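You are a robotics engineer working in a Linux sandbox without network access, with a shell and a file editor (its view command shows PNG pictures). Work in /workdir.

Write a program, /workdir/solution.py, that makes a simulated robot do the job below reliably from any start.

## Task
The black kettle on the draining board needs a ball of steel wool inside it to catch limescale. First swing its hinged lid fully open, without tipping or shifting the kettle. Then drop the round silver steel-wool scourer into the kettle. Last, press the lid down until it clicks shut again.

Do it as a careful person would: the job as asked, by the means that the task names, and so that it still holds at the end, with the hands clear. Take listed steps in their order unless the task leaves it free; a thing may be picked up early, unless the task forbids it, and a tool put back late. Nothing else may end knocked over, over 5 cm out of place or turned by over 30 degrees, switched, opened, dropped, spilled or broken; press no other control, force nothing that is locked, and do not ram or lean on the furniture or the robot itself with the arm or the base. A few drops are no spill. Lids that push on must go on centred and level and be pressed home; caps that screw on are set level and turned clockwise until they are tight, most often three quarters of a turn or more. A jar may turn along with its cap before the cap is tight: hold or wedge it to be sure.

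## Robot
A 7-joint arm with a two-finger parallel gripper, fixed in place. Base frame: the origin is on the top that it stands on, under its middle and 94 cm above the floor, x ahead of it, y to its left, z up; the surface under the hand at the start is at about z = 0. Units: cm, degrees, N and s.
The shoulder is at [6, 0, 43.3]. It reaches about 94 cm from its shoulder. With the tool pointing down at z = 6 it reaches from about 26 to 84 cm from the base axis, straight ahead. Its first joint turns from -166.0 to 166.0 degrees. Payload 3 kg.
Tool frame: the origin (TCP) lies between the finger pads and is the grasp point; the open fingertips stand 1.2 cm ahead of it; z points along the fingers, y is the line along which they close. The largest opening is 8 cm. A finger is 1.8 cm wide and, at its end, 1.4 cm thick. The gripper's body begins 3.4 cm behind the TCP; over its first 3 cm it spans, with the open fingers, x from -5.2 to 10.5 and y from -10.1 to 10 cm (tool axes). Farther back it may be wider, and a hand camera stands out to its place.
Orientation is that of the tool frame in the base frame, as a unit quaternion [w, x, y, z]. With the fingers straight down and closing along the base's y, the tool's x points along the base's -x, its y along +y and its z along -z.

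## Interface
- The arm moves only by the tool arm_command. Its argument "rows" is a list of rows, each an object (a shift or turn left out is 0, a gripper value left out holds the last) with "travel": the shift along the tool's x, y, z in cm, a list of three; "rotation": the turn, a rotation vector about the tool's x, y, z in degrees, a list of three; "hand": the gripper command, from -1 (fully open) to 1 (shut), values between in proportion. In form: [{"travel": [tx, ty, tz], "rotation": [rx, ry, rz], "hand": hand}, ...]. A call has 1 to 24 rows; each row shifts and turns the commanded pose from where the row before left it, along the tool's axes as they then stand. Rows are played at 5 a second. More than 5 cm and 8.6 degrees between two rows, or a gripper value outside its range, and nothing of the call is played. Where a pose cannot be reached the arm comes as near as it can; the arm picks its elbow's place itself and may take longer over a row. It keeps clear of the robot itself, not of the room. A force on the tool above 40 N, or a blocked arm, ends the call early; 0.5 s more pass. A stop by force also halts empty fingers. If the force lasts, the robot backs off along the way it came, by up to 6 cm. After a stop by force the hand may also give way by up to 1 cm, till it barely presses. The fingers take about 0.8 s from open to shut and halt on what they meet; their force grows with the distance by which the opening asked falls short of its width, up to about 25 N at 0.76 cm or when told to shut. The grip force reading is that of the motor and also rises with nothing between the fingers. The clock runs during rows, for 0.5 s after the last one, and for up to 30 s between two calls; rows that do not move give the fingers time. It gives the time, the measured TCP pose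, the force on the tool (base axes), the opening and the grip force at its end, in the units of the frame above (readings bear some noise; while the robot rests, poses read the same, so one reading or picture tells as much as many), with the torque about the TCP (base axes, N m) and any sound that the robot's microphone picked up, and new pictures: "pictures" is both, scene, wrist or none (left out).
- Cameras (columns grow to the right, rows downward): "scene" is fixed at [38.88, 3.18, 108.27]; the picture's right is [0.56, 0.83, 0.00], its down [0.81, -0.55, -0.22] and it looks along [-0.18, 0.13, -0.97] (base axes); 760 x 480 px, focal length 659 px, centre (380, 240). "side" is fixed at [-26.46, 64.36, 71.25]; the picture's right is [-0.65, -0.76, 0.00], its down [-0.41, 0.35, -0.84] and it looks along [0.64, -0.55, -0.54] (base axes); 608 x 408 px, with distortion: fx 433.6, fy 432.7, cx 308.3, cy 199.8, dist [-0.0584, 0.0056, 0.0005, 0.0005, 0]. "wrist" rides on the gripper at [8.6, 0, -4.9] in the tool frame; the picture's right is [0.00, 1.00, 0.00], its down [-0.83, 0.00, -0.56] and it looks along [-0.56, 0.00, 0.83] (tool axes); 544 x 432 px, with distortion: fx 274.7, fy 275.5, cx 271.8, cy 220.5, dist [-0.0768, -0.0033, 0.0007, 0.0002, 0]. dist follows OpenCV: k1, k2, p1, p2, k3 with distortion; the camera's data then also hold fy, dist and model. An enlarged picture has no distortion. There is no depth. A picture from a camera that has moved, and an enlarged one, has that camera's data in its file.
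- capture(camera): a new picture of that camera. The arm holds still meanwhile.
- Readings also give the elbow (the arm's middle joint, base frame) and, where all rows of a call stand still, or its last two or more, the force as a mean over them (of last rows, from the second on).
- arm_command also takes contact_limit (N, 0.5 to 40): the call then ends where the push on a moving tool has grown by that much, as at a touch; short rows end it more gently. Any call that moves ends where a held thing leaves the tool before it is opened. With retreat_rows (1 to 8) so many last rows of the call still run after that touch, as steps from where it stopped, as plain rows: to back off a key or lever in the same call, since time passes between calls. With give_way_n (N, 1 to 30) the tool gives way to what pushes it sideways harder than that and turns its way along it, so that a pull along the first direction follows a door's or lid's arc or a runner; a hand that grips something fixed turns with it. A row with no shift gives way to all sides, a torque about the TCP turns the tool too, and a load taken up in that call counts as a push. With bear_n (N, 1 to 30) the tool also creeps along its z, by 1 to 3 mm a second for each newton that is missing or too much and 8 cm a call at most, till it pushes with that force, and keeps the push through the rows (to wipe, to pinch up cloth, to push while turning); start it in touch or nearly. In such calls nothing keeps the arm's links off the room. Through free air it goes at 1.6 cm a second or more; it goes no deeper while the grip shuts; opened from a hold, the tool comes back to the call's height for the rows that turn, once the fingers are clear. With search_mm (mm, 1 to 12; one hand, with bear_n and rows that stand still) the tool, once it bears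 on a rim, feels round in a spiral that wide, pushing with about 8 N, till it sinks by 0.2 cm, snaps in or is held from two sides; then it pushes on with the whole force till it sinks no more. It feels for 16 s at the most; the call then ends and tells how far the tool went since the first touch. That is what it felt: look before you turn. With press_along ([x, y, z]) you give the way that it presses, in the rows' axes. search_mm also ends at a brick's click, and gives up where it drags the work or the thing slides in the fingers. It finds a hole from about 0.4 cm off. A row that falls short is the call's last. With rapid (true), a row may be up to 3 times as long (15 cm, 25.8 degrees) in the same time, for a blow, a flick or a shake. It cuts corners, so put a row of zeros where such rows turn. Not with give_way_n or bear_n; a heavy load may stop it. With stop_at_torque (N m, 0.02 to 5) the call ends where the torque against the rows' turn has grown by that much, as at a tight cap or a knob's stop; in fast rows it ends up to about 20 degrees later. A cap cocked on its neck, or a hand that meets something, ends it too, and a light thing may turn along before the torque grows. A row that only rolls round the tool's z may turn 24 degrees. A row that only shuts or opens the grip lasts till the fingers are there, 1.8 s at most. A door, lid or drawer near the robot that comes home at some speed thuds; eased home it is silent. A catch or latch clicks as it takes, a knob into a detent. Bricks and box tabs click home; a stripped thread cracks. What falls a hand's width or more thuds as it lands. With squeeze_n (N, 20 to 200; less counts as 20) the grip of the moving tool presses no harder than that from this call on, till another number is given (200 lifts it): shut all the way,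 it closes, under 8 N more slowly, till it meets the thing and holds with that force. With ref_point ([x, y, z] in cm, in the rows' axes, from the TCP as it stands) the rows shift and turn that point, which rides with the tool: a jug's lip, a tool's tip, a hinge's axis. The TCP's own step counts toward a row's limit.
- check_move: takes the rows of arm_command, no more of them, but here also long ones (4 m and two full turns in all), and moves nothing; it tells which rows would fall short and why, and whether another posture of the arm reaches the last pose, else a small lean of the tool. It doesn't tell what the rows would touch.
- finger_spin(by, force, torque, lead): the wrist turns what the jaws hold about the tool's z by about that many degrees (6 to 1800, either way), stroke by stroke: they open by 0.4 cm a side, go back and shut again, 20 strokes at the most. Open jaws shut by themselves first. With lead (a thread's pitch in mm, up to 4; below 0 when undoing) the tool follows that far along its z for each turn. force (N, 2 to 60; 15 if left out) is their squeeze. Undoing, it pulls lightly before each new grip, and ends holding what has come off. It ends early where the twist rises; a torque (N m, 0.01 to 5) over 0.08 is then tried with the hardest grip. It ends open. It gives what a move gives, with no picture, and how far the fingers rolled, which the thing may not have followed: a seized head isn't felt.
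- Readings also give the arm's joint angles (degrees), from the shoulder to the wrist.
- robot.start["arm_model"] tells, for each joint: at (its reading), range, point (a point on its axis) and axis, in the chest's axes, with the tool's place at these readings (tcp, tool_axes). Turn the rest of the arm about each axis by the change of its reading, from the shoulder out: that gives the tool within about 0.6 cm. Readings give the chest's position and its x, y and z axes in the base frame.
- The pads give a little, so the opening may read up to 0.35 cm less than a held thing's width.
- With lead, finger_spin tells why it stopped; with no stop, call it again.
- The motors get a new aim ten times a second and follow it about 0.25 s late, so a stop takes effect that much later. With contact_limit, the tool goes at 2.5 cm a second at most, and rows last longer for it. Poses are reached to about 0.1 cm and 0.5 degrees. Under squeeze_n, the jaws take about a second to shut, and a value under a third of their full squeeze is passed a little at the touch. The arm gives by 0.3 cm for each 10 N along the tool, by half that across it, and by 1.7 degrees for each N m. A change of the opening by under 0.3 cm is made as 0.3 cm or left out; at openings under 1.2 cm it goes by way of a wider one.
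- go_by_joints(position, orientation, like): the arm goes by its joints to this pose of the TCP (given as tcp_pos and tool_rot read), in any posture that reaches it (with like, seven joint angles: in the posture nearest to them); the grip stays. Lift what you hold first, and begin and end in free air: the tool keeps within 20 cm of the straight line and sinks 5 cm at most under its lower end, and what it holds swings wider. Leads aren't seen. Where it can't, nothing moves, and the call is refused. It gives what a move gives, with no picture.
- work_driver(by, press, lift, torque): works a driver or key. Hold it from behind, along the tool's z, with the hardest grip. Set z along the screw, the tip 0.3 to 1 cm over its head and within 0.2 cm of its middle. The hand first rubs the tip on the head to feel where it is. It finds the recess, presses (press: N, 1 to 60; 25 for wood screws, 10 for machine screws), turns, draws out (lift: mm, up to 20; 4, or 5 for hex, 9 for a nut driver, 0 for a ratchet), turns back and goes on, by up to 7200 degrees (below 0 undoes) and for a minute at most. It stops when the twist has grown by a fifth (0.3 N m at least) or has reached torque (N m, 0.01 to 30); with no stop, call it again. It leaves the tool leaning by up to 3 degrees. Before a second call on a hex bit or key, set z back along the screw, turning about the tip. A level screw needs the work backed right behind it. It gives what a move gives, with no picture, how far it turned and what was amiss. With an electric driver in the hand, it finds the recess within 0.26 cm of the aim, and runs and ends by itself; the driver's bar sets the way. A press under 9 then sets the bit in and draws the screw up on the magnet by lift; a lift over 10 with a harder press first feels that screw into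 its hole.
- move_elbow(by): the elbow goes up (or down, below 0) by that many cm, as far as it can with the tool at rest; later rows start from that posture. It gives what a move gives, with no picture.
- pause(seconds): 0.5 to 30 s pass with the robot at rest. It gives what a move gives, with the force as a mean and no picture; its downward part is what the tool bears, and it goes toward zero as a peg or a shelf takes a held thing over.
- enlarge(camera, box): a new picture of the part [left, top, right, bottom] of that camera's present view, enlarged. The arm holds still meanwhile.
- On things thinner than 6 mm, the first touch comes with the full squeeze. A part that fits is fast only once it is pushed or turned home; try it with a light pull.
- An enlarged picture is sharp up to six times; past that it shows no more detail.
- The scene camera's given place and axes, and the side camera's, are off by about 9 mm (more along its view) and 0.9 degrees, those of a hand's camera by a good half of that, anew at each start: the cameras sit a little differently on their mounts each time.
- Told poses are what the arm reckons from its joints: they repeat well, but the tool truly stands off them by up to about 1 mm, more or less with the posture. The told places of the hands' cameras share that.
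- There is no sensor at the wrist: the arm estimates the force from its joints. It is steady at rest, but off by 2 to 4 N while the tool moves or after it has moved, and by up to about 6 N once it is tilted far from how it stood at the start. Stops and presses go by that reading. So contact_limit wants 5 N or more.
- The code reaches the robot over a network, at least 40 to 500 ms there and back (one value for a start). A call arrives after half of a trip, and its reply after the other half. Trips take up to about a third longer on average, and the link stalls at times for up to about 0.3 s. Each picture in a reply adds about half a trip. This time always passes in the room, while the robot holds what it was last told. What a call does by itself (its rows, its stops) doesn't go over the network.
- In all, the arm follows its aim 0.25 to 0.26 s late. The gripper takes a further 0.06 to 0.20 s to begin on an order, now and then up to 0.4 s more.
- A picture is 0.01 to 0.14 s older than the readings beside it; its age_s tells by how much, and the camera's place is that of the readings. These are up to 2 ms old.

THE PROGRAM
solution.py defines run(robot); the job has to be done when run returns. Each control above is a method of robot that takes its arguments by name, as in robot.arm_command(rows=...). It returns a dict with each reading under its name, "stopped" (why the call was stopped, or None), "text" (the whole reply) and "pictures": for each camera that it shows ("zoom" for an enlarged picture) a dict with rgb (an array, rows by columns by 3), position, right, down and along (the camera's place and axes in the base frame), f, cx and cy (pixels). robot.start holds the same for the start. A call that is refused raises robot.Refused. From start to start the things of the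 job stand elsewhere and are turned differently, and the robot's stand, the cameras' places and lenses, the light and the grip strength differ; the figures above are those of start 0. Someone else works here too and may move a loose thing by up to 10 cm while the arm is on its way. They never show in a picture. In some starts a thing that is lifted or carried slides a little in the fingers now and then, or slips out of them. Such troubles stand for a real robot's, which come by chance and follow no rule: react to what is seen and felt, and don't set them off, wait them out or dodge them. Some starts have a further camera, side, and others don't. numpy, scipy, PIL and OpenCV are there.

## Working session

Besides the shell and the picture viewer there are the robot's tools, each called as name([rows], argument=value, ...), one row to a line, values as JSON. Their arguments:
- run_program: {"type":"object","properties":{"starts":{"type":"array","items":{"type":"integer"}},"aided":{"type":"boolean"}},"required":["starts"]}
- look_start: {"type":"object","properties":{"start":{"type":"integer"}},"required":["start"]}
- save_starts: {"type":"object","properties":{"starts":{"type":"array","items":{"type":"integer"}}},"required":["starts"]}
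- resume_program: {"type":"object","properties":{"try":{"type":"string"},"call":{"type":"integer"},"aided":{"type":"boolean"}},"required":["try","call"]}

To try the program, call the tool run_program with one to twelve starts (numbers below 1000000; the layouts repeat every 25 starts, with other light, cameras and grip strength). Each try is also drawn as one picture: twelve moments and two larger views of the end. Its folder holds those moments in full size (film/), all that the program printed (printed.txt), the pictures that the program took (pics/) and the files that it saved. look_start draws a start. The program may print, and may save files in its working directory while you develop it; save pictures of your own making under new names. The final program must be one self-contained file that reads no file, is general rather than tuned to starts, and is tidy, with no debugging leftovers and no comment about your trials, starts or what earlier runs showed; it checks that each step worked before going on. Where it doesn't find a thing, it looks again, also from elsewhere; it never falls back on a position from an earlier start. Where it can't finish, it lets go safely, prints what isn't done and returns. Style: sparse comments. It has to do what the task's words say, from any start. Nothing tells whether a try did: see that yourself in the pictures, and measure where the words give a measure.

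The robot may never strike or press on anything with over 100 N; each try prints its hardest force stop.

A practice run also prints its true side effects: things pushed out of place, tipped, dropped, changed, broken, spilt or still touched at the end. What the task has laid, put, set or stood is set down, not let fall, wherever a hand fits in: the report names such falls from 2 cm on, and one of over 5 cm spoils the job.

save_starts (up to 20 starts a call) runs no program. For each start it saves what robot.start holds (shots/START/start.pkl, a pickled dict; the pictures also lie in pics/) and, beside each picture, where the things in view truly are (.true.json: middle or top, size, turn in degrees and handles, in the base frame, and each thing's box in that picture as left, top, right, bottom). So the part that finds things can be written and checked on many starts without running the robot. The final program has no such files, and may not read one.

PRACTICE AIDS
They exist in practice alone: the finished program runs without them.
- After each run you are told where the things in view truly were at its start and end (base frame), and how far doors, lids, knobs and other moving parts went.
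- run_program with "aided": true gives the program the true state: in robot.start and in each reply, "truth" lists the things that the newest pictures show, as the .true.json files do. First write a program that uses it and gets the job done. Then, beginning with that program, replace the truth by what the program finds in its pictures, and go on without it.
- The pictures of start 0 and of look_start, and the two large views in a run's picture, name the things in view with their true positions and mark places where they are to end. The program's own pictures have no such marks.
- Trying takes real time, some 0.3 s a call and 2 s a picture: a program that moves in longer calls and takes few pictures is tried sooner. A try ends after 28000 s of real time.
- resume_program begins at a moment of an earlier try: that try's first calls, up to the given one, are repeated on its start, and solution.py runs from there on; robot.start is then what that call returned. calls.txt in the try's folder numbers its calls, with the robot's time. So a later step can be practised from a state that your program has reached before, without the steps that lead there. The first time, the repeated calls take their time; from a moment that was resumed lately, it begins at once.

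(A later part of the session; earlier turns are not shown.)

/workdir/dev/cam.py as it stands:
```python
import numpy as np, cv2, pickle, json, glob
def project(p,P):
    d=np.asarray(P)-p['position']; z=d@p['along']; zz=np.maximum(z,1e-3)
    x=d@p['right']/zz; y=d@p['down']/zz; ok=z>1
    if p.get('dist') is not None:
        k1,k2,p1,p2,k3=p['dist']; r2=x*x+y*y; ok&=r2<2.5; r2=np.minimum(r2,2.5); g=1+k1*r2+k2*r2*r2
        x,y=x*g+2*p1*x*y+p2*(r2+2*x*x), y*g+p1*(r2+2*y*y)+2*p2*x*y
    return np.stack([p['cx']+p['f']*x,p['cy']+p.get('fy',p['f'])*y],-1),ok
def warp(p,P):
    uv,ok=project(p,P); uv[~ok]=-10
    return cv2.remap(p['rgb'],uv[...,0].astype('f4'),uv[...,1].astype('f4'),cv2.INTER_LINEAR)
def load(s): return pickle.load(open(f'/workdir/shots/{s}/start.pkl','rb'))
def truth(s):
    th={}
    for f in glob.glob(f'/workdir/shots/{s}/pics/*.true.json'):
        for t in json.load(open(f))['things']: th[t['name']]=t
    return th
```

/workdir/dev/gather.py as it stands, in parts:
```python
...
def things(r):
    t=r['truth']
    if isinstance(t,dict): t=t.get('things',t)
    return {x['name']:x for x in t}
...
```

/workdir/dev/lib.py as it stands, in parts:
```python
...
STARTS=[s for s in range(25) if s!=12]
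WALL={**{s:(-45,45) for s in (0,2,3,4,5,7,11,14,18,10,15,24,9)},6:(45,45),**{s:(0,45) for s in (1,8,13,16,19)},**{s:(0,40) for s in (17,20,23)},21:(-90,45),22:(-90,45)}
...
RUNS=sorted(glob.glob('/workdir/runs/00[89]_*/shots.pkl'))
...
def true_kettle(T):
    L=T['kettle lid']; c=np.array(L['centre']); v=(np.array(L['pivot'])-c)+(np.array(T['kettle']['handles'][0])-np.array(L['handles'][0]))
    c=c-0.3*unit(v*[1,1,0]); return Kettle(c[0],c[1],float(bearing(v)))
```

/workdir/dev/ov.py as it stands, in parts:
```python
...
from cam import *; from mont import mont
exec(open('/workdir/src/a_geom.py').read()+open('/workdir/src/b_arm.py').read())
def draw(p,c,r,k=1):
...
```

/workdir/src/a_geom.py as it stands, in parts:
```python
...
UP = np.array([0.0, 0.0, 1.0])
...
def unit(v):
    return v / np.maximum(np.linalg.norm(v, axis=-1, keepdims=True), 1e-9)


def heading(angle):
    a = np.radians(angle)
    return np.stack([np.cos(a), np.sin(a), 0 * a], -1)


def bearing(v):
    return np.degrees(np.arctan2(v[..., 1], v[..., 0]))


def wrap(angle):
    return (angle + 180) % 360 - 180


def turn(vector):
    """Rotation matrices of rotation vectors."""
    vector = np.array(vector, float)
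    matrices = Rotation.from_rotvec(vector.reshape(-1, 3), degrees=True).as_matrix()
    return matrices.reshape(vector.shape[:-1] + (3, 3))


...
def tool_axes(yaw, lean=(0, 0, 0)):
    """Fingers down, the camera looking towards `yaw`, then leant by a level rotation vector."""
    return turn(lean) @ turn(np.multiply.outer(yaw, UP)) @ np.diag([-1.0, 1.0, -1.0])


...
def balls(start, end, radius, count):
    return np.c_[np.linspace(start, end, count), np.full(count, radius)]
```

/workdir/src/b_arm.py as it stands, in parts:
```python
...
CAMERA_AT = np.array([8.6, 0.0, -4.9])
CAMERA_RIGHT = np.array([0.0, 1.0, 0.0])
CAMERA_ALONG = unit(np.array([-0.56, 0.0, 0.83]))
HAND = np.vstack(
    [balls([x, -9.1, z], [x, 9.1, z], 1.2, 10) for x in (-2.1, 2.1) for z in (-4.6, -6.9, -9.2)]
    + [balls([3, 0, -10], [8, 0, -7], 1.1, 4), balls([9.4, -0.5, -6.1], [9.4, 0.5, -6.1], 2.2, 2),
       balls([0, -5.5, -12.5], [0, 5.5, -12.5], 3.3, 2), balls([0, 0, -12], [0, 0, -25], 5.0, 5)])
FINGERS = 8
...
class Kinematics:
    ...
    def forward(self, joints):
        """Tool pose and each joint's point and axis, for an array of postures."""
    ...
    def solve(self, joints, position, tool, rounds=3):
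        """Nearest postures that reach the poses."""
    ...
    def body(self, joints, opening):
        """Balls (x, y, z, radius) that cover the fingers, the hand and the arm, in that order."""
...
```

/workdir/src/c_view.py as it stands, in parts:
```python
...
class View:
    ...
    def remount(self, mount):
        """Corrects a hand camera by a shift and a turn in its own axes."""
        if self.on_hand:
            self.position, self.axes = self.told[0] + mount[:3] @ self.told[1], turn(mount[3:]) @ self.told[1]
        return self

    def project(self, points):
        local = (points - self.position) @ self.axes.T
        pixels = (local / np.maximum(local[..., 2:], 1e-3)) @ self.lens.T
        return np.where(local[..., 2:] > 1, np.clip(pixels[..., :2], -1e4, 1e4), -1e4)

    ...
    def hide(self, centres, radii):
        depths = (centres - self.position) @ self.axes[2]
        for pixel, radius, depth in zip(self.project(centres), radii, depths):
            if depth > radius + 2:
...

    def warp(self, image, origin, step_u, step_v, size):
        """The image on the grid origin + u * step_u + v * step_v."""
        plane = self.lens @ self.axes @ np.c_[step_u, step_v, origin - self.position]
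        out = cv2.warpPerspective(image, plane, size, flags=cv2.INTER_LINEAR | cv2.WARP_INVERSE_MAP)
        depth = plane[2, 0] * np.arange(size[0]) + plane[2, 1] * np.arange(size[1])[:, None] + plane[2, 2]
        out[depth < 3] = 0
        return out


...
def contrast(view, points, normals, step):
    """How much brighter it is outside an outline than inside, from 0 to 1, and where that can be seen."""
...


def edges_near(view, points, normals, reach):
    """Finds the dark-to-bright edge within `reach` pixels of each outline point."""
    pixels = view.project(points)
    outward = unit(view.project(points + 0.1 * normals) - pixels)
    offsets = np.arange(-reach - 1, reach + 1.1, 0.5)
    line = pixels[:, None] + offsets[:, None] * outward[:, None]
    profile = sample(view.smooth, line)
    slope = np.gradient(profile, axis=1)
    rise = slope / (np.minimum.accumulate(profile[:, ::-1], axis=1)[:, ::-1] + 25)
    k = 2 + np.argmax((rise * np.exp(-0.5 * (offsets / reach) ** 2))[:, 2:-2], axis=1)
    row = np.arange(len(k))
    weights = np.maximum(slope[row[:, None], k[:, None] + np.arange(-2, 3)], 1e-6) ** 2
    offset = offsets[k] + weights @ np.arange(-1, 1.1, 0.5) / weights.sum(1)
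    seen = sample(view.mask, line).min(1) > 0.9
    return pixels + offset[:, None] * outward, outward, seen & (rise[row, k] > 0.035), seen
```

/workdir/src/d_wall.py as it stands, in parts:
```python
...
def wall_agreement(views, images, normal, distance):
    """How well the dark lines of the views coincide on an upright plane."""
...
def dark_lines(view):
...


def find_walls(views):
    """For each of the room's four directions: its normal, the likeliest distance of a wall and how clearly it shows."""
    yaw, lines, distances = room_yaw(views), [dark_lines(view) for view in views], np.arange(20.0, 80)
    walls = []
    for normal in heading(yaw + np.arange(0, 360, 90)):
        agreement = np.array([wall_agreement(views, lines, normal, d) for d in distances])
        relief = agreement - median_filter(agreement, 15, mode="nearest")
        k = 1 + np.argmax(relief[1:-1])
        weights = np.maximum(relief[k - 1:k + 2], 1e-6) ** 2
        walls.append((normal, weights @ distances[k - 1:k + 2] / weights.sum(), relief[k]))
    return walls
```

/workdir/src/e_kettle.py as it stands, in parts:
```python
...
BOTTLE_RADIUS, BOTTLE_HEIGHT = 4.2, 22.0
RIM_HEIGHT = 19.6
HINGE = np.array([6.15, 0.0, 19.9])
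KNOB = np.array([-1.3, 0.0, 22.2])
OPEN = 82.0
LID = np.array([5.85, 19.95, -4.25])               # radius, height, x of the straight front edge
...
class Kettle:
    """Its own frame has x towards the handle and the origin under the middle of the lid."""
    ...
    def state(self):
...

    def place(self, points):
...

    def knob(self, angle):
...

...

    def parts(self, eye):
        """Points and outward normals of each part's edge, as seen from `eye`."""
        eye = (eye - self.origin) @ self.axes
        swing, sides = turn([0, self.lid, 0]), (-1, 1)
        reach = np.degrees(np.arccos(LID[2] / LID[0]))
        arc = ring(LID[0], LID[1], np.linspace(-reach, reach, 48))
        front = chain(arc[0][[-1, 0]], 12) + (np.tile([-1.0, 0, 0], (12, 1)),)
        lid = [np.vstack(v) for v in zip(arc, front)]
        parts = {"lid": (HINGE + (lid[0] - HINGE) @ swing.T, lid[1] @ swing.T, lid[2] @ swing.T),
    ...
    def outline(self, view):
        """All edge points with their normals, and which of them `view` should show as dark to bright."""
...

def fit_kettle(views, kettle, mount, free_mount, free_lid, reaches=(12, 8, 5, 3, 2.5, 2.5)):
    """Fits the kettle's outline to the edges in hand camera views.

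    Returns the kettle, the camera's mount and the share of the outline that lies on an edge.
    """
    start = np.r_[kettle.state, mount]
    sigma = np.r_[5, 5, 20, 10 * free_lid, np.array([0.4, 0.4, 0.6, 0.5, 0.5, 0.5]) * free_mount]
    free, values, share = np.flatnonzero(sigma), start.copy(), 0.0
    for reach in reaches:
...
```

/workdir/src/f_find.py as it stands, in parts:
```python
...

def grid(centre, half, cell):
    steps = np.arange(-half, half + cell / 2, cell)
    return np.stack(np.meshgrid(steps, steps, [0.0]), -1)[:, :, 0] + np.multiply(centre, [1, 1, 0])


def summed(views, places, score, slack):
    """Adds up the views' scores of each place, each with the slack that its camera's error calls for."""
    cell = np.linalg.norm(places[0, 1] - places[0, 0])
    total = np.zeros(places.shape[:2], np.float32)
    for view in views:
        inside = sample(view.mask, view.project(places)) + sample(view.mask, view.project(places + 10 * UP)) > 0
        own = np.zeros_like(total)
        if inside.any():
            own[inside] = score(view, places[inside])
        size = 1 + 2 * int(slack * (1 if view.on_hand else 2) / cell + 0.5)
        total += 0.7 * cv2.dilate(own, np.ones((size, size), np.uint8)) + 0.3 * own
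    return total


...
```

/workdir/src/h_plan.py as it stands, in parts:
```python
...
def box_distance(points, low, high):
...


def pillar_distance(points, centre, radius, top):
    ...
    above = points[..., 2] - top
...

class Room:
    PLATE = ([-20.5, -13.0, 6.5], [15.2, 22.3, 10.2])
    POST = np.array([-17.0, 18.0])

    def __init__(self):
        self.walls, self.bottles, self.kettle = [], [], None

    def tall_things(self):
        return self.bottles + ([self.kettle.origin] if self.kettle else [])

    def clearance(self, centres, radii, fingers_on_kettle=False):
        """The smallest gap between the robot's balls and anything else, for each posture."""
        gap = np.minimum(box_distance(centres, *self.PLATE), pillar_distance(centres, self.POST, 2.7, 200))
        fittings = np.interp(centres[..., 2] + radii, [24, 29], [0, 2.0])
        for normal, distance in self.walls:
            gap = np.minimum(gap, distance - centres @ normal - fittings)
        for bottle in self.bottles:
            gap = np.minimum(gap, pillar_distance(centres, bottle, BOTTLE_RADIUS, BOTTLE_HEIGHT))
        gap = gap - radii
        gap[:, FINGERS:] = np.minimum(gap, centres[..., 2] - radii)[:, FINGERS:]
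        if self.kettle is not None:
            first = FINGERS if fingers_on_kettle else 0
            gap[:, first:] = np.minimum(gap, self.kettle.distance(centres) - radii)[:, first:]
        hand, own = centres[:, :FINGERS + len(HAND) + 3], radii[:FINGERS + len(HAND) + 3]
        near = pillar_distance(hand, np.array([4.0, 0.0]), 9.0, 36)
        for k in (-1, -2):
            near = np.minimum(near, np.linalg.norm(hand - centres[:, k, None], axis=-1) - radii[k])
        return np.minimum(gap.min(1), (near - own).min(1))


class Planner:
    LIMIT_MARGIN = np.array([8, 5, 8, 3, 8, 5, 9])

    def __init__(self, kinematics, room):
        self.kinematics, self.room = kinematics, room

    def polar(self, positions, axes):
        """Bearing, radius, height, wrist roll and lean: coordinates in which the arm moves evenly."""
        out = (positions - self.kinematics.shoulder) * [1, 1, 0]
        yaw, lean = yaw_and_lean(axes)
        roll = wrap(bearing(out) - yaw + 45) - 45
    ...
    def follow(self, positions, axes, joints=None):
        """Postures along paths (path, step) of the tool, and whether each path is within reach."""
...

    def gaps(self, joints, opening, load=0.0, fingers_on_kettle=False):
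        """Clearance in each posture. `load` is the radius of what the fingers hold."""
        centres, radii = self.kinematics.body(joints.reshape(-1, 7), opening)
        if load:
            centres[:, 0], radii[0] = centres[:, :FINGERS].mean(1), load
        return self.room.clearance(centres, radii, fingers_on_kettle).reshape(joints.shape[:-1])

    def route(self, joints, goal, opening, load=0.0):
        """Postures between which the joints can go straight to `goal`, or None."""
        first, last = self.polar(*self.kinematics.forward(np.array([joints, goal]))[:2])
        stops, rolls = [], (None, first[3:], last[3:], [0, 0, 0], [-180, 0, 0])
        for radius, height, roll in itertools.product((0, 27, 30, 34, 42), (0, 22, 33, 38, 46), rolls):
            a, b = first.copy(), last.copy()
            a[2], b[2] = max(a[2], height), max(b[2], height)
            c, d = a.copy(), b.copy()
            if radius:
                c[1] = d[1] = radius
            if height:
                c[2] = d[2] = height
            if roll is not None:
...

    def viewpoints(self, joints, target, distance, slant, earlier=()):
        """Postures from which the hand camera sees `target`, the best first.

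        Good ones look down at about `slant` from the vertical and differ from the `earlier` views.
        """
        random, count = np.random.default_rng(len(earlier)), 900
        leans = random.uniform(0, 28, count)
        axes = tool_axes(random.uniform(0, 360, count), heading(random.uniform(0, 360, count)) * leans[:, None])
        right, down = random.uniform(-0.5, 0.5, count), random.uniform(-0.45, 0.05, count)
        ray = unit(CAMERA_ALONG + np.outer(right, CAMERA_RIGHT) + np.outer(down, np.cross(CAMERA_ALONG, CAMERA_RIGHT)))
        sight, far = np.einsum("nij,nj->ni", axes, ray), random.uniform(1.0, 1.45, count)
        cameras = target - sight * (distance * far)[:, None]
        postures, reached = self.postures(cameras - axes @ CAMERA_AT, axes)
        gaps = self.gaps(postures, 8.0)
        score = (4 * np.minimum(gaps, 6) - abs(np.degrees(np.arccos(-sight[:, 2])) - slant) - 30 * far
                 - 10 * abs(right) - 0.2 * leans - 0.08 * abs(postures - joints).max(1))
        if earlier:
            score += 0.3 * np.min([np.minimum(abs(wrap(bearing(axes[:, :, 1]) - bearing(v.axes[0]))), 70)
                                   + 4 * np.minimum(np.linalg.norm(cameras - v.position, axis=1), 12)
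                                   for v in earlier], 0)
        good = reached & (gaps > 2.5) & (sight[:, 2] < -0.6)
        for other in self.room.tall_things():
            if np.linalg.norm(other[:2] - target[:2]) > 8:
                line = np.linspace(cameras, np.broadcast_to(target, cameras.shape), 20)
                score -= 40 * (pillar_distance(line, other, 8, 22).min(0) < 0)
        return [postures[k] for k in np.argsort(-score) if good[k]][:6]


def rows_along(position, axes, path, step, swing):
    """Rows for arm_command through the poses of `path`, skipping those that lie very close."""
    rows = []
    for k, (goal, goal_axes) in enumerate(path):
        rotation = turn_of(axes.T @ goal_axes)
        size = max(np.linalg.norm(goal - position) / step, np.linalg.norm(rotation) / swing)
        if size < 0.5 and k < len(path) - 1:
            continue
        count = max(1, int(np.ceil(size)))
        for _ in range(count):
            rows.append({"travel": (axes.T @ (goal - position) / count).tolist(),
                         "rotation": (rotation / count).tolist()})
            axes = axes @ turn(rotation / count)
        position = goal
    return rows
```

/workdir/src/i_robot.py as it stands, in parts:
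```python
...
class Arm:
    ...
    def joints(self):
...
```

```bash
cd /workdir
python3 - <<'E'
p='src/d_wall.py'; s=open(p).read()
a=s.index('def find_walls')
s=s[:a]+'''def find_wall(views, normal, nearest):
    """The likeliest distance of a wall beyond `nearest`, and how clearly it shows."""
    lines, distances = [dark_lines(view) for view in views], np.arange(-6.0, 50) + nearest
    agreement = np.array([wall_agreement(views, lines, normal, d) for d in distances])
    relief = agreement - median_filter(agreement, 15, mode="nearest")
    k = 5 + np.argmax(relief[5:-1])
    weights = np.maximum(relief[k - 1:k + 2], 1e-6) ** 2
    return weights @ distances[k - 1:k + 2] / weights.sum(), relief[k]
'''
open(p,'w').write(s)

p='src/c_view.py'; s=open(p).read()
s=s.replace('''    def warp(self''','''    def without(self, centres, radii):
        view = copy.copy(self)
        view.mask = self.mask.copy()
        view.hide(centres, radii)
        return view

    def warp(self''')
s=s.replace('''def edges_near(view, points, normals, reach):
    """Finds the dark-to-bright edge within `reach` pixels of each outline point."""
''','''def edges_near(view, points, normals, reach):
    """Finds the dark-to-bright edge within `reach` pixels of each outline point."""
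''')
open(p,'w').write(s)

p='src/e_kettle.py'; s=open(p).read()
s=s.replace('''    def parts(self, eye):''','''    def cover(self):
        """Balls that stand for it where it hides other things."""
        shape = np.vstack([balls([0, 0, 3], [0, 0, 9], 6.3, 3), balls([0, 0, 12], [0, 0, 17], 5.4, 3),
                           balls([11, 0, 5], [11, 0, 17], 2.0, 6), [[-6, 0, 18, 2.0]]])
        lid = HINGE + turn([0, self.lid, 0]) @ (LID[1] * UP - HINGE)
        return self.place(np.vstack([shape[:, :3], lid])), np.r_[shape[:, 3], 4.5 if self.lid > 30 else 1.0]

    def parts(self, eye):''')
a=s.index('def fit_kettle')
s=s[:a]+'''def match_kettle(views, kettles, half):
    """Slides each of the kettles over a square and returns those that suit the views best, the best first."""
    shifts, matches = grid(np.zeros(3), half, 0.7).reshape(-1, 1, 3), []
    for kettle in kettles:
        scores = 0
        for view in views:
            points, normals, shown = kettle.outline(view)
            strength, seen = contrast(view, points[shown] + shifts, normals[shown], 0.6)
            scores = scores + (strength - 0.35 * seen).sum(1)
        matches.append((scores.max(), Kettle(*kettle.state + np.r_[shifts[np.argmax(scores), 0, :2], 0, 0])))
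    return [kettle for _, kettle in sorted(matches, key=lambda match: -match[0])]


def fit_kettle(views, kettle, mount, free_mount, free_lid, reaches=(12, 8, 5, 3, 2.5, 2.5)):
    """Fits the kettle's outline to the edges in hand camera views.

    Returns the kettle, the camera's mount and the share of the outline that lies on an edge in each view.
    """
    start = np.r_[kettle.state, mount]
    sigma = np.r_[5, 5, 20, 10 * free_lid, np.array([0.4, 0.4, 0.6, 0.5, 0.5, 0.5]) * free_mount]
    free, values = np.flatnonzero(sigma), start.copy()
    zooms = [max(1.0, 22 / np.linalg.norm(view.position - kettle.place(RIM_HEIGHT * UP))) for view in views]
    for reach in reaches:
        found, visible = [], []
        for view, zoom in zip(views, zooms):
            points, normals, shown = Kettle(*values[:4]).outline(view.remount(values[4:]))
            edges, outward, good, seen = edges_near(view, points, normals, round(2 * reach * zoom) / 2)
            found.append((view, edges, outward / zoom, good & shown))
            visible.append(max((seen & shown).sum(), 25))

        def misses(trial):
            model = Kettle(*trial[:4])
            return [((view.remount(trial[4:]).project(model.points(view)) - edges) * outward).sum(1)[use]
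                    for view, edges, outward, use in found]

        miss = np.concatenate(misses(values))
        jac = np.stack([(np.concatenate(misses(values + 0.01 * np.eye(10)[k])) - miss) / 0.01 for k in free], 1)
        step, prior = np.zeros(len(free)), 1 / sigma[free] ** 2
        for _ in range(5):
            weights = 0.3 / (1 + ((miss + jac @ step) / (0.25 * reach)) ** 2) ** 2
            step = -np.linalg.solve(jac.T * weights @ jac + np.diag(prior),
                                    jac.T @ (weights * miss) + prior * (values - start)[free])
        values[free] += step
    shares = np.array([(abs(miss) < 1.2).sum() for miss in misses(values)]) / visible
    for view in views:
        view.remount(mount)
    return Kettle(*values[:4]), values[4:], shares
'''
open(p,'w').write(s)

p='src/f_find.py'; s=open(p).read()
g=s[s.index('def grid('):s.index('def summed')]
s=s.replace(g,''); open(p,'w').write(s)
open('src/a_geom.py','a').write('\n'+g.rstrip()+'\n\n' if False else '')
s=open('src/a_geom.py').read().rstrip()+'\n\n\n'+g.rstrip()+'\n\n'; open('src/a_geom.py','w').write(s)

p='src/h_plan.py'; s=open(p).read()
a=s.index('class Room'); b=s.index('class Planner')
s=s[:a]+'''class Room:
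    """What the arm has to keep clear of. On its way it stays above everything that may stand on the top."""
    PLATE = ([-20.5, -13.0, 6.5], [15.2, 22.3, 10.2])
    POST = np.array([-17.0, 18.0])
    CANOPY = 23.0

    def __init__(self):
        self.walls, self.wall, self.bottles, self.kettle = [], None, [], None

    def free_top(self, places):
        free = box_distance(places + 8 * UP, *self.PLATE) > 2
        return free if self.wall is None else free & (places @ self.wall[0] < self.wall[1] - 2)

    def clearance(self, centres, radii, work):
        """The smallest gap between the robot's balls and anything else, for each posture.

        `work` is what the fingers are about to touch: "lid", "scourer" or None.
        """
        gap = np.minimum(box_distance(centres, *self.PLATE), pillar_distance(centres, self.POST, 2.7, 200))
        fittings = np.interp(centres[..., 2] + radii, [24, 29], [0, 2.0])
        for normal, distance in self.walls:
            gap = np.minimum(gap, distance - centres @ normal - fittings)
        for bottle in self.bottles:
            gap = np.minimum(gap, pillar_distance(centres, bottle, BOTTLE_RADIUS, BOTTLE_HEIGHT))
        if work is None:
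            gap = np.minimum(gap, centres[..., 2] - self.CANOPY)
            if self.kettle and self.kettle.lid > 10:
                gap = np.minimum(gap, pillar_distance(centres, self.kettle.place(HINGE), 12, 30.5))
        else:
            gap[:, FINGERS:] = np.minimum(gap, centres[..., 2])[:, FINGERS:]
            first, bonus = (FINGERS, 1.0) if work == "lid" else (0, 0.0)
            gap[:, first:] = np.minimum(gap, self.kettle.distance(centres) * (1 + bonus) - bonus * (radii - 0.5))[:, first:]
        hand = slice(FINGERS + len(HAND) + 3)
        near = pillar_distance(centres[:, hand], np.array([4.0, 0.0]), 9.0, 36)
        for k in (-1, -2):
            near = np.minimum(near, np.linalg.norm(centres[:, hand] - centres[:, k, None], axis=-1) - radii[k])
        return np.minimum((gap - radii).min(1), (near - radii[hand]).min(1))


'''+s[b:]
a=s.index('    def gaps('); b=s.index('    def route')
s=s[:a]+'''    def gaps(self, joints, opening, load=0.0, work=None):
        """Clearance in each posture. `load` is the radius of what the fingers hold."""
        centres, radii = self.kinematics.body(joints.reshape(-1, 7), opening)
        if load:
            centres[:, 0], radii[0] = centres[:, :FINGERS].mean(1), load
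        return self.room.clearance(centres, radii, work).reshape(joints.shape[:-1])

'''+s[b:]
a=s.index('    def viewpoints('); b=s.index('def rows_along')
s=s[:a]+'''    def viewpoints(self, joints, target, distance, slant, load=0.0, earlier=()):
        """Postures from which the hand camera sees `target`, the best first.

        Good ones look down at about `slant` from the vertical and differ from the `earlier` views.
        """
        random, count = np.random.default_rng(len(earlier)), 20000
        leans = random.uniform(0, 32, count)
        axes = tool_axes(random.uniform(0, 360, count), heading(random.uniform(0, 360, count)) * leans[:, None])
        right, down = random.uniform(-0.5, 0.5, count), random.uniform(-0.5, 0.0, count)
        ray = unit(CAMERA_ALONG + np.outer(right, CAMERA_RIGHT) + np.outer(down, np.cross(CAMERA_ALONG, CAMERA_RIGHT)))
        sight, far = np.einsum("nij,nj->ni", axes, ray), random.uniform(1.0, 1.5, count)
        cameras = target - sight * (distance * far)[:, None]
        off = abs(np.degrees(np.arccos(-sight[:, 2])) - slant)
        keep = np.argsort(off * random.uniform(0.05, 1, count))[:1500]
        axes, cameras = axes[keep], cameras[keep]
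        postures, reached = self.postures(cameras - axes @ CAMERA_AT, axes)
        gaps = self.gaps(postures, 8.0, load)
        score = (4 * np.minimum(gaps, 5) - 0.08 * abs(postures - joints).max(1)
                 - ((1 if slant else 3) * off + 30 * far + 10 * abs(right) + 0.2 * leans)[keep])
        if earlier:
            score += 0.3 * np.min([np.minimum(abs(wrap(bearing(axes[:, :, 1]) - bearing(v.axes[0]))), 70)
                                   + 4 * np.minimum(np.linalg.norm(cameras - v.position, axis=1), 12)
                                   for v in earlier], 0)
        sight_lines = np.linspace(cameras, np.broadcast_to(target, cameras.shape), 20)
        for bottle in self.room.bottles:
            score -= 40 * (pillar_distance(sight_lines, bottle, 7, BOTTLE_HEIGHT).min(0) < 0)
        if self.room.kettle and self.room.kettle.distance(target) > 1:
            score -= 40 * (self.room.kettle.distance(sight_lines[:-2]).min(0) < 3)
        good = reached & (gaps > 2.2) & (postures[:, 1] > -58)
        return [postures[k] for k in np.argsort(-score) if good[k]][:8]

    def rank(self, joints, positions, axes, costs, gaps_of):
        """The first postures of the paths (path, step) that are within reach and clear, the best first."""
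        postures, reached = self.follow(positions, axes)
        index = np.flatnonzero(reached)
        if not len(index):
            return []
        gaps = gaps_of(postures[index])
        costs = (costs[index] + (np.maximum(4.5 - gaps, 0) ** 2).max(1) + 0.2 * np.maximum(4.5 - gaps, 0).mean(1)
                 + 0.004 * abs(postures[index, 0] - joints).max(1))
        return [(index[k], postures[index[k], 0], gaps[k].min()) for k in np.argsort(costs) if gaps[k].min() > 1.2][:8]


'''+s[b:]
s=s.replace("(0, 22, 33, 38, 46)","(0, 29, 33, 38, 46)")
open(p,'w').write(s)
E
cat > src/j_moves.py <<'E'

# ---------------------------------------------------------------- the hand's paths

KNOB_WIDTH, KNOB_TOP, KNOB_OPENING = 2.25, 22.7, 4.6
SCOURER_LOAD = 4.2


def options(*ranges):
    return np.array(list(itertools.product(*ranges)), float).T


def backed(position, axes, distance):
    return position - distance * axes[..., 2], axes


def stacked(poses):
    return (np.stack(np.broadcast_arrays(*part), 1) for part in zip(*poses))


def knob_pose(kettle, grip, angle):
    """The tool on the knob at a lid angle. The knob swivels between the pads as the lid swings.

    `grip` is the camera's side, the fingers' twist off the hinge line, and the tool's pitch on the shut and open lid.
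    """
    side, twist, shut, opened = grip
    swivel = shut + (opened - OPEN - shut) * angle / OPEN
    axes = (kettle.axes @ turn([0, angle, 0]) @ turn(np.multiply.outer(twist, UP))
            @ turn(np.multiply.outer(swivel, [0, 1, 0])) @ tool_axes(side))
    return backed(kettle.knob(angle), axes, 0.3)


def plan_swing(planner, joints, first, last):
    """Grips with which the lid can go from one angle to another, each with the posture above the knob."""
    kettle = planner.room.kettle
    grips = options((0, 180), range(-40, 41, 10), range(-30, 31, 10), range(0, 51, 10))
    angles = np.r_[first, np.linspace(first, last, 5), last]
    poses = [knob_pose(kettle, grips, angle) for angle in angles]
    poses[0], poses[-1] = backed(*poses[0], 7), backed(*poses[-1], 7)

    def gaps_of(postures):
        gaps = []
        for k, angle in enumerate(angles):
            planner.room.kettle = Kettle(*kettle.state[:3], angle)
            gaps.append(planner.gaps(postures[:, k], KNOB_OPENING, work="lid"))
        planner.room.kettle = kettle
        return np.stack(gaps, 1)

    costs = (grips[1] / 20) ** 2 + (grips[2] / 20) ** 2 + ((grips[3] - 22) / 20) ** 2
    return [(grips[:, k], *rest) for k, *rest in planner.rank(joints, *stacked(poses), costs, gaps_of)]


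def plan_press(planner, joints):
    """Tool axes for pressing on the knob with shut fingertips."""
    yaw, lean, towards = options(range(0, 360, 15), (0, 8, 16, 24), range(0, 360, 45))
    axes = tool_axes(yaw, heading(towards) * lean[:, None])
    touch = backed(planner.room.kettle.place([KNOB[0], 0, KNOB_TOP]), axes, 1.2)
    ranked = planner.rank(joints, *stacked([backed(*touch, 5), touch]), (lean / 12) ** 2,
                          lambda postures: planner.gaps(postures, 0.0, work="lid"))
    return [((touch[0][k], axes[k]), *rest) for k, *rest in ranked]


def plan_pick(planner, joints, scourer):
    """Paths down to the scourer: from above everything, to just over it, to round it."""
    yaw, pitch, height, drift = options(range(0, 360, 10), range(-36, 37, 9), (29, 37), (0, 1, 2))
    axes = tool_axes(yaw) @ turn(np.outer(pitch, [0, 1, 0]))
    grasp = scourer + 0.2 * UP
    near = backed(grasp, axes, 5.5)[0]
    rise, outward = height[:, None] - near[:, 2:], unit((scourer - planner.kinematics.shoulder) * [1, 1, 0])
    top = near + rise * UP + (drift[:, None] == 1) * rise * axes[..., 2] * [-1, -1, 0] + np.outer(drift == 2, 5 * outward)
    positions, all_axes = stacked([(p, axes) for p in (*np.linspace(top, near, 5), grasp)])

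    def gaps_of(postures):
        return np.c_[planner.gaps(postures[:, 0], 8.0, SCOURER_LOAD) + 2, planner.gaps(postures, 8.0, work="scourer")]

    costs = (pitch / 18) ** 2 + height / 30 + 0.2 * (drift > 0)
    return [([(positions[k, step], axes[k]) for step in (0, -2, -1)], *rest)
            for k, *rest in planner.rank(joints, positions, all_axes, costs, gaps_of)]


def plan_drop(planner, joints):
    """Paths from above the open lid to the place over the mouth where the fingers let go."""
    kettle = planner.room.kettle
    yaw, pitch, roll, height = options(range(0, 360, 15), range(-30, 11, 10), (-15, 0, 15), (22.5, 24, 26, 28.5))
    axes = kettle.axes @ turn(np.c_[roll, pitch, 0 * roll]) @ tool_axes(yaw)
    release = kettle.place(np.outer(height, UP) - [0.7, 0, 0])
    top = release - kettle.axes[:, 0] + np.outer(37 - height, UP)
    positions, all_axes = stacked([(p, axes) for p in np.linspace(top, release, 4)])

    def gaps_of(postures):
        return np.c_[planner.gaps(postures[:, 0], 8.0, SCOURER_LOAD) + 2, planner.gaps(postures, 8.0, work="scourer") + 0.5]

    costs = 0.8 * height + ((pitch + 10) / 25) ** 2 + (roll / 15) ** 2
    return [([(top[k], axes[k]), (release[k], axes[k])], *rest)
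            for k, *rest in planner.rank(joints, positions, all_axes, costs, gaps_of)]
E
cat > dev/t_plan.py <<'E'
from lib import *
import time
TT={s:truth(s) for s in STARTS}
for f in RUNS:
    d=pickle.load(open(f,'rb')); s=int(f.split('start')[1].split('/')[0]); TT[s%25].update(d['shots'][-1]['truth'])
def setup(s):
    T=TT[s]; d=load(s); K=Kinematics(d); room=Room(); n=heading(float(WALL[s][0])); a=np.cross(UP,n); k=true_kettle(T); sc=np.array(T['steel scourer']['centre']); q=np.array(d['joint angles'])
    c,r=K.body(q[None],8)
    room.walls=[(n,WALL[s][1]-0.3)]+[(b,max(25,(c[0]@b+r).max()+3.5,k.origin@b+22,sc@b+22)) for b in (a,-a)]
    room.kettle=k; room.bottles=[np.array(T[n]['centre']) for n in T if n=='washing-up liquid bottle']
    return Planner(K,room),room,k,sc,q
if __name__=='__main__':
  for s in ([int(a) for a in sys.argv[1:]] or STARTS):
    P,room,k,sc,q=setup(s); t=time.time(); o=[]
    def step(name,plans,fmt,load=0):
        global q
        for i,(x,post,g) in enumerate(plans):
            if P.route(q,post,8,load) is not None: o.append(f'{name} {fmt(x)} g{g:.1f}'+(f' #{i}' if i else '')); q=post; return
        o.append(f'{name} FAIL{len(plans)}')
    lean=lambda R:round(float(np.degrees(np.arccos(-R[2,2]))))
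    step('open',plan_swing(P,q,0,82),lambda g:g.astype(int))
    room.kettle=Kettle(*k.state[:3],82); q=q.copy()
    v=P.viewpoints(q,k.place([-1,0,10]),32,0)
    if v:
        q=v[0]; p,R=P.kinematics.forward(q[None])[:2]; o.append(f'top {((p[0]+R[0]@CAMERA_AT-k.origin)@k.axes).round()}')
    else: o.append('top FAIL')
    step('pick',plan_pick(P,q,sc),lambda p:(lean(p[0][1]),round(p[0][0][2])))
    step('drop',plan_drop(P,q),lambda p:(lean(p[0][1]),round(float(p[1][0][2]),1)),4.2)
    room.kettle=k
    step('press',plan_press(P,q),lambda p:lean(p[1]))
    print(s,' | '.join(o),f't{time.time()-t:.1f}',flush=True)
E
cd dev; python3 t_plan.py
```

```text
0 open [ 0  0 10 30] g3.9 | top [-0. -0. 45.] | pick (0, 29) g5.0 | drop (20, 24.0) g3.3 | press 0 g9.1 t2.1/workdir/dev/t_plan.py:20: RuntimeWarning: invalid value encountered in arccos
  lean=lambda R:round(float(np.degrees(np.arccos(-R[2,2]))))
Traceback (most recent call last):
  File "/workdir/dev/t_plan.py", line 27, in <module>
    step('pick',plan_pick(P,q,sc),lambda p:(lean(p[0][1]),round(p[0][0][2])))
    ~~~~^^^^^^^^^^^^^^^^^^^^^^^^^^^^^^^^^^^^^^^^^^^^^^^^^^^^^^^^^^^^^^^^^^^^^
  File "/workdir/dev/t_plan.py", line 18, in step
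    if P.route(q,post,8,load) is not None: o.append(f'{name} {fmt(x)} g{g:.1f}'+(f' #{i}' if i else '')); q=post; return
                                                              ~~~^^^
  File "/workdir/dev/t_plan.py", line 27, in <lambda>
    step('pick',plan_pick(P,q,sc),lambda p:(lean(p[0][1]),round(p[0][0][2])))
                                            ~~~~^^^^^^^^^
  File "/workdir/dev/t_plan.py", line 20, in <lambda>
    lean=lambda R:round(float(np.degrees(np.arccos(-R[2,2]))))
                  ~~~~~^^^^^^^^^^^^^^^^^^^^^^^^^^^^^^^^^^^^^^^
ValueError: cannot convert float NaN to integer
```

```bash
cd /workdir; python3 - <<'E'
p='src/h_plan.py'; s=open(p).read()
s=s.replace('''            first, bonus = (FINGERS, 1.0) if work == "lid" else (0, 0.0)
            gap[:, first:] = np.minimum(gap, self.kettle.distance(centres) * (1 + bonus) - bonus * (radii - 0.5))[:, first:]
''','''            # The kettle is known closely, so a gap to it counts double.
            first = FINGERS if work == "lid" else 0
            gap[:, first:] = np.minimum(gap, 2 * self.kettle.distance(centres) - radii + 0.5)[:, first:]
''')
open(p,'w').write(s)
p='src/j_moves.py'; s=open(p).read()
s=s.replace('work="scourer") + 0.5]','work="scourer")]')
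open(p,'w').write(s)
E
cd dev; sed -i 's/np.arccos(-R\[2,2\])/np.arccos(min(1,-R[2,2]))/' t_plan.py; python3 t_plan.py
```

```text
0 open [ 0  0 10 30] g3.9 | top [-0. -0. 45.] | pick (0, 29) g5.0 | drop (20, 22.5) g3.5 | press 0 g9.1 t2.2
1 open [180  40   0  20] g2.0 | top [-1.  1. 45.] | pick (0, 29) g4.1 | drop (20, 22.5) g3.5 | press 0 g5.3 t2.0
2 open [ 0  0  0 20] g2.8 | top [-2. -1. 43.] | pick (0, 29) g5.1 | drop (10, 24.0) g3.7 | press 0 g9.1 t2.1
3 open [0 0 0 0] g1.3 | top [ 0. -1. 44.] | pick (0, 29) g5.1 | drop (20, 22.5) g3.5 | press 0 g9.1 t2.0
4 open [180  10   0  30] g3.9 | top [-2.  1. 44.] | pick (0, 29) g4.4 | drop (10, 24.0) g3.5 | press 0 g5.8 t2.0
5 open FAIL0 | top [-1. -1. 45.] | pick (9, 29) g3.5 | drop (25, 26.0) g3.0 | press 0 g5.6 t1.7
6 open [ 0  0 10  0] g2.5 | top [-2.  1. 48.] | pick FAIL0 | drop (18, 26.0) g4.3 | press 8 g4.6 t1.7
7 open [180   0  10  30] g3.9 | top [-2.  1. 45.] | pick (0, 29) g5.1 | drop (0, 26.0) g2.9 | press 0 g4.0 t2.2
8 open [180  30 -20  30] g3.2 | top [-1. -1. 45.] | pick (0, 29) g4.6 | drop (20, 22.5) g3.5 | press 0 g7.3 t2.0
9 open [180  10  10  30] g3.9 | top [-1. -1. 43.] | pick FAIL0 | drop FAIL0 | press 8 g3.7 t1.6
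10 open [180 -10  20  10] g1.6 | top [-1. -1. 44.] | pick FAIL8 | drop (25, 26.0) g1.9 | press 8 g4.9 t2.8
11 open [ 0  0  0 30] g3.9 | top [-2. -1. 44.] | pick (0, 29) g5.0 | drop (10, 24.0) g3.7 | press 0 g9.1 t2.0
13 open FAIL0 | top [-1.  0. 44.] | pick (9, 29) g4.4 | drop (18, 26.0) g1.3 #1 | press 8 g3.5 t1.9
14 open [180  20   0  30] g3.9 | top [-0. -0. 45.] | pick (0, 29) g5.0 | drop (0, 28.5) g4.7 | press 0 g6.1 t2.1
15 open [ 0  0 10 10] g2.8 | top [-1. -1. 43.] | pick FAIL0 | drop (10, 28.5) g3.7 | press 8 g9.1 t1.7
16 open [ 0  0 20  0] g2.5 | top [-2.  0. 43.] | pick (27, 29) g2.6 | drop (15, 24.0) g2.5 | press 8 g6.0 t2.0
17 open [0 0 0 0] g1.8 | top [-1. -1. 45.] | pick (9, 29) g4.4 | drop (10, 24.0) g3.7 | press 0 g9.1 t2.4
18 open [180   0   0  30] g3.9 | top [-1. -1. 45.] | pick (0, 29) g5.0 | drop (0, 28.5) g4.3 | press 0 g6.1 t2.5
19 open FAIL0 | top [-3. -1. 42.] | pick (0, 29) g5.0 | drop (30, 24.0) g3.7 | press 8 g5.1 t1.9
20 open [180   0   0   0] g1.9 | top [ 0.  1. 44.] | pick FAIL0 | drop (20, 22.5) g3.5 | press 0 g9.1 t2.2
21 open FAIL0 | top [-1. -1. 44.] | pick (18, 29) g4.5 | drop (34, 26.0) g3.3 | press 8 g3.8 t1.4
22 open FAIL0 | top [ 1. -0. 46.] | pick (0, 29) g4.8 | drop (10, 28.5) g3.7 | press 8 g4.0 t2.0
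23 open [ 0  0  0 10] g2.8 | top [-2. -0. 43.] | pick (0, 29) g5.0 | drop (30, 24.0) g3.7 | press 0 g9.1 t2.2
24 open [ 0  0 20  0] g2.5 | top [-1. -1. 43.] | pick FAIL8 | drop (18, 28.5) g2.8 | press 16 g9.0 t2.8
```

```bash
cd /workdir/dev; cat > t_diag.py <<'E'
from t_plan import *
import lib
def why(P,post,work,load=0,opening=8,lid=None):
    room=P.room; out={}; W,B,k=room.walls,room.bottles,room.kettle
    c,r=P.kinematics.body(post[None],opening); c=c[0]
    fit=np.interp(c[:,2]+r,[24,29],[0,2.])
    G={f'wall{i}':d-c@n-fit-r for i,(n,d) in enumerate(W)}; G['plate']=box_distance(c,*Room.PLATE)-r; G['kettle']=np.where(np.arange(len(r))<8,9,(k if lid is None else Kettle(*k.state[:3],lid)).distance(c)-r)
    for b in B: G['bottle']=pillar_distance(c,b,4.2,22)-r
    G['floor']=np.where(np.arange(len(r))<8,9,c[:,2]-r)
    return ' '.join(f'{n}:{g.min():.1f}@{g.argmin()-len(r)}' for n,g in G.items() if g.min()<2.5)
def rank(self,joints,positions,axes,costs,gaps_of):
    post,reached=self.follow(positions,axes); idx=np.flatnonzero(reached); print(' reached',len(idx),'of',len(reached))
    if not len(idx): return []
    g=gaps_of(post[idx])
    for k in np.argsort(-g.min(1))[:3]:
        j=g[k].argmin(); n=post.shape[1]; jj=max(0,j-(g.shape[1]-n)); print('  ',g[k].round(1),post[idx[k],jj].round(),why(self,post[idx[k],jj],None,lid=[0,0,20.5,41,61.5,82,82][jj] if MODE=='open' else None),idx[k])
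    return [(idx[k],0,0) for k in np.argsort(-g.min(1))[:3]]
Planner.rank=rank
for a in sys.argv[1:]:
    s,MODE=a.split(':'); s=int(s); P,room,k,sc,q=setup(s); print(s,MODE,[(bearing(n).round(),round(d,1)) for n,d in room.walls])
    if MODE=='open': print([p[0] for p in plan_swing(P,q,0,82)]); continue
    room.kettle=Kettle(*k.state[:3],82)
    plan_pick(P,q,sc) if MODE=='pick' else plan_drop(P,q)
E
python3 t_diag.py 5:open 13:open 19:open 21:open 22:open 3:open 6:pick 9:pick 15:pick 20:pick 9:drop; python3 -c "
from lib import *
K=Kinematics(load(0)); print(K.low,K.high,len(HAND))"
```

```text
5 open [(np.float64(-45.0), 44.7), (np.float64(45.0), np.float64(53.1)), (np.float64(-135.0), 25)]
 reached 14 of 756
   [ 5.6  5.6  4.4  3.   2.   0.2 -1.2] [ -6. -33. -34. 165.  21.  63. -46.] wall0:-1.2@-16 397
   [ 0.7  1.9  1.3  1.   1.1  0.2 -1.2] [-13. -31. -27. 164.  24.  65. -50.] wall0:-1.2@-16 391
   [ 6.1  5.2  4.8  4.1  2.1 -0.5 -1.6] [  6. -35. -37. 162.   6.  63. -32.] wall0:-1.6@-16 444
[array([180., -40.,   0.,  10.]), array([180., -40., -10.,  10.]), array([180., -30.,  10.,   0.])]
13 open [(np.float64(0.0), 44.7), (np.float64(90.0), np.float64(51.5)), (np.float64(-90.0), 25)]
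 reached 15 of 756
   [ 3.3  2.2  2.1  1.6  0.2 -0.5 -2.8] [ 46. -35. -34. 163.  10.  60. -27.] wall0:-2.8@-16 wall2:-0.3@-6 444
   [ 1.2  1.2  0.3 -0.5 -0.8 -0.5 -2.8] [ 32. -31. -19. 163.  19.  62. -34.] wall0:-2.8@-16 438
   [-3.5 -2.4 -2.1 -1.3  0.2 -0.1  0.5] [ 37.  -9.  -1. 150.   2.  49.  10.] wall0:-3.5@-16 474
[array([180., -30.,  10.,   0.]), array([180., -30.,   0.,   0.]), array([180., -20., -10.,   0.])]
19 open [(np.float64(0.0), 44.7), (np.float64(90.0), np.float64(56.9)), (np.float64(-90.0), 25)]
 reached 55 of 756
   [ 5.2  4.5  3.5  2.2  0.6 -0.9 -2. ] [ 35. -35. -13. 163.  -8.  62. -82.] wall0:-2.0@-38 504
   [ 4.7  4.3  3.3  1.9  0.5 -0.9 -2. ] [ 35. -35. -12. 163.  -7.  62. -82.] wall0:-2.0@-38 510
   [ 5.2  4.5  3.4  1.9  0.3 -1.4 -2.9] [ 35. -36. -20. 163.  -2.  62. -90.] wall0:-2.9@-38 505
[array([180., -10., -30.,   0.]), array([180., -10., -20.,   0.]), array([180., -10., -30.,  10.])]
21 open [(np.float64(-90.0), 44.7), (np.float64(0.0), np.float64(50.0)), (np.float64(-180.0), 25)]
 reached 79 of 756
   [0.4 0.8 0.9 1.1 1.4 1.9 1.2] [-84. -25.   6. 166.  -9.  44. -53.] wall0:0.4@-68 518
   [0.4 0.8 1.  1.3 1.8 2.2 1.8] [-84. -25.   6. 166.  -9.  44. -53.] wall0:0.4@-68 519
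   [0.4 0.8 0.8 0.9 1.1 1.5 0.6] [-84. -25.   6. 166.  -9.  44. -53.] wall0:0.4@-68 517
[array([180., -10., -10.,  20.]), array([180., -10., -10.,  30.]), array([180., -10., -10.,  10.])]
22 open [(np.float64(-90.0), 44.7), (np.float64(0.0), np.float64(75.6)), (np.float64(-180.0), 25)]
 reached 4 of 756
   [-3.6 -2.7 -0.1  3.3  1.7 -1.2  9. ] [-88. -14.   3. 155.  -6.  47. -29.] wall0:-3.6@-68 726
   [-6.3 -4.5 -1.1  2.8  1.2 -1.2  9.1] [-87.  -7.   6. 147. -11.  57. -23.] wall0:-6.3@-16 720
   [-10.3  -7.6  -2.5   2.    0.8  -1.2   9.2] [-87.   1.   9. 139. -15.  68. -19.] wall0:-10.3@-16 714
[array([180.,  40., -10.,   0.]), array([180.,  40., -20.,   0.]), array([180.,  40., -30.,   0.])]
3 open [(np.float64(-45.0), 44.7), (np.float64(45.0), np.float64(67.5)), (np.float64(-135.0), 25)]
 reached 566 of 756
   [6.9 5.6 6.6 4.1 2.9 1.3 1.3] [-10.  -1.  12. 145.   0.  36.  30.] wall0:1.3@-88 kettle:1.0@-56 174
   [11.6  6.6  6.6  4.9  2.8  1.3  1.3] [ -1.  -1.   2. 145.   0.  36.  30.] wall0:1.3@-88 kettle:1.0@-56 180
   [9.6 6.6 6.6 5.7 2.8 1.3 1.3] [  5.  -1.  -4. 145.  -0.  36.  30.] wall0:1.3@-88 kettle:1.0@-56 186
[array([  0.,   0., -20.,   0.]), array([  0.,   0., -10.,   0.]), array([0., 0., 0., 0.])]
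6 pick [(np.float64(45.0), 44.7), (np.float64(135.0), np.float64(25.5)), (np.float64(-45.0), np.float64(50.3))]
 reached 1063 of 1944
   [2.7 0.7 0.7 0.7 2.  2.6 0. ] [ 59.  41.   0. 157.   1. -18. -11.] wall0:0.0@-8 plate:1.2@-23 406
   [2.7 0.7 0.7 0.7 2.  2.6 0. ] [ 59.  41.   0. 157.   1. -18. -11.] wall0:0.0@-8 plate:1.2@-23 405
   [2.7 0.7 0.7 0.8 2.1 2.6 0. ] [ 59.  41.   0. 157.   1. -18. -12.] wall0:0.0@-8 plate:1.2@-23 402
9 pick [(np.float64(-45.0), 44.7), (np.float64(45.0), 25), (np.float64(-135.0), np.float64(61.8))]
 reached 1254 of 1944
   [ 1.3 -0.  -0.   0.2  0.2  1.2 -1.2] [-64.  45.  10. 153.  10. -26. -27.] wall0:-1.2@-8 1749
   [ 1.3 -0.  -0.   0.2  0.2  1.2 -1.6] [-58.  44.   5. 153.   6. -26. -10.] wall0:-1.6@-8 1692
   [ 0.4 -1.6 -1.6 -1.3  0.2  0.4 -0.5] [-53. -35.  -2. 164.   4.  43. -27.] wall0:-1.6@-88 1803
15 pick [(np.float64(-45.0), 44.7), (np.float64(45.0), np.float64(36.3)), (np.float64(-135.0), np.float64(43.6))]
 reached 1109 of 1944
   [2.8 0.8 0.8 0.8 2.1 2.8 0.6] [-27.  41.   0. 156.   0. -17.  -7.] wall0:0.6@-8 bottle:1.3@-13 1863
   [2.8 0.8 0.8 0.8 2.1 2.8 0.6] [-27.  41.   0. 156.   0. -17.  -7.] wall0:0.6@-8 bottle:1.3@-13 1864
   [2.8 0.8 0.8 1.  2.3 2.8 0.6] [-27.  41.   0. 156.   0. -17.  -7.] wall0:0.6@-8 bottle:1.3@-13 1860
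20 pick [(np.float64(0.0), 39.7), (np.float64(90.0), np.float64(74.5)), (np.float64(-90.0), 25)]
 reached 1458 of 1944
   [2.7 0.7 0.7 0.7 0.7 0.7 1.5] [ 68.  11.  -3. 112.   8.  63.  41.] wall0:0.7@-16 141
   [2.7 0.7 0.7 0.7 0.7 0.7 1.5] [ 68.  17.  -3. 116.   9.  53.  40.] wall0:0.7@-16 138
   [2.7 0.7 0.7 0.7 0.7 0.7 1.5] [ 68.  14.  -4. 122.  14.  45.  75.] wall0:0.7@-16 1866
9 drop [(np.float64(-45.0), 44.7), (np.float64(45.0), 25), (np.float64(-135.0), np.float64(61.8))]
 reached 321 of 1440
   [3.2 1.2 2.5 3.2 1.3] [ -94.  -31.    5.  157.   -6.   71. -179.] wall1:1.2@-7 891
   [3.2 1.2 2.5 3.8 2.8] [ -94.  -31.    5.  157.   -6.   71. -164.] wall1:1.2@-7 831
   [3.2 1.2 2.5 3.8 1.9] [ -94.  -31.    5.  157.   -6.   71. -149.] wall1:1.2@-7 771
[-164.  -99. -164.    6. -164.  -33. -209.] [164.  99. 164. 174. 164. 179. 119.] 73
```

```bash
cd /workdir/dev; cat > /tmp/d.py <<'E'
import sys; sys.path.insert(0,'/workdir/dev'); sys.argv=sys.argv[:1]
from t_diag import *
for s in (15,20):
    P,room,k,sc,q=setup(s); room.kettle=Kettle(*k.state[:3],82); print(s,sc,room.bottles)
    for yaw in (WALL[s][0]-20,WALL[s][0],WALL[s][0]+20):
        pos=np.array([[sc*[1,1,0]+z*UP for z in (29,22,15,8,2)]]); ax=np.tile(tool_axes(float(yaw)),(1,5,1,1))
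        post,ok=P.follow(pos,ax); print(yaw,ok,P.gaps(post,8,work='scourer').round(1),P.gaps(post[:,0],8,4.2).round(1))
        for j in (0,2,4): print('   ',post[0,j].round(),why(P,post[0,j],None))
E
python3 /tmp/d.py; python3 - <<'E'
from lib import *
T=truth(15); print(T['washing-up liquid bottle'],T['steel scourer'])
E
```

```text
15 [ 34.8 -14.6   1.8] [array([30.1,  7. , 10.2])]
-65 [ True] [[1.5 1.5 2.6 2.8 0.6]] [1.5]
    [-27. -26.  -0. 169.   0.  37.  38.] wall0:1.5@-79
    [-27.   8.   0. 168.   0.   4.  38.] 
    [-27.  41.   0. 156.   0. -17.  38.] wall0:0.6@-8 bottle:1.3@-13
-45 [ True] [[2.8 2.8 2.8 2.8 0.6]] [2.8]
    [-27. -26.  -0. 169.   0.  37.  18.] 
    [-27.   8.   0. 168.   0.   4.  18.] 
    [-27.  41.   0. 156.   0. -17.  18.] wall0:0.6@-8 bottle:1.3@-13
-25 [ True] [[1.5 1.5 2.6 2.8 0.6]] [1.5]
    [-27. -26.  -0. 169.   0.  37.  -2.] wall0:1.5@-88
    [-27.   8.   0. 168.   0.   4.  -2.] 
    [-27.  41.   0. 156.   0. -17.  -2.] wall0:0.6@-8 bottle:1.3@-13
20 [27.5 52.5  1.8] [array([21.6, 67.6, 10.2])]
-20 [ True] [[ 3.9  3.9  3.7  3.7 -1.9]] [2.9]
    [ 68.  14.   0. 123.   0.  43.  88.] 
    [ 68.  31.   0. 122.   0.  27.  88.] 
    [ 68.  50.   0. 114.   0.  16.  88.] kettle:-1.2@-13
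0 [ True] [[ 5.2  4.2  1.7  1.7 -1.9]] [3.1]
    [ 68.  14.   0. 123.   0.  43.  68.] 
    [ 68.  31.   0. 122.   0.  27.  68.] bottle:1.7@-49
    [ 68.  50.   0. 114.   0.  16.  68.] kettle:-1.2@-13 bottle:1.7@-49
20 [ True] [[ 3.9  3.9  1.9  1.9 -1.9]] [3.1]
    [ 68.  14.   0. 123.   0.  43.  48.] 
    [ 68.  31.   0. 122.   0.  27.  48.] kettle:2.3@-23 bottle:1.9@-49
    [ 68.  50.   0. 114.   0.  16.  48.] kettle:-1.2@-13 bottle:1.9@-49
{'name': 'washing-up liquid bottle', 'centre': [30.1, 7.0, 10.2], 'size': [6.7, 4.4, 20.3], 'yaw': -39.0, 'tilt': 0, 'foot_top_z': [0.0, 20.3], 'box': [180, 145, 238, 226]} {'name': 'steel scourer', 'centre': [34.8, -14.6, 1.8], 'size': [7.4, 7.4, 3.5], 'yaw': 12.0, 'tilt': 0, 'foot_top_z': [0.0, 3.5], 'box': [326, 184, 369, 224]}
```

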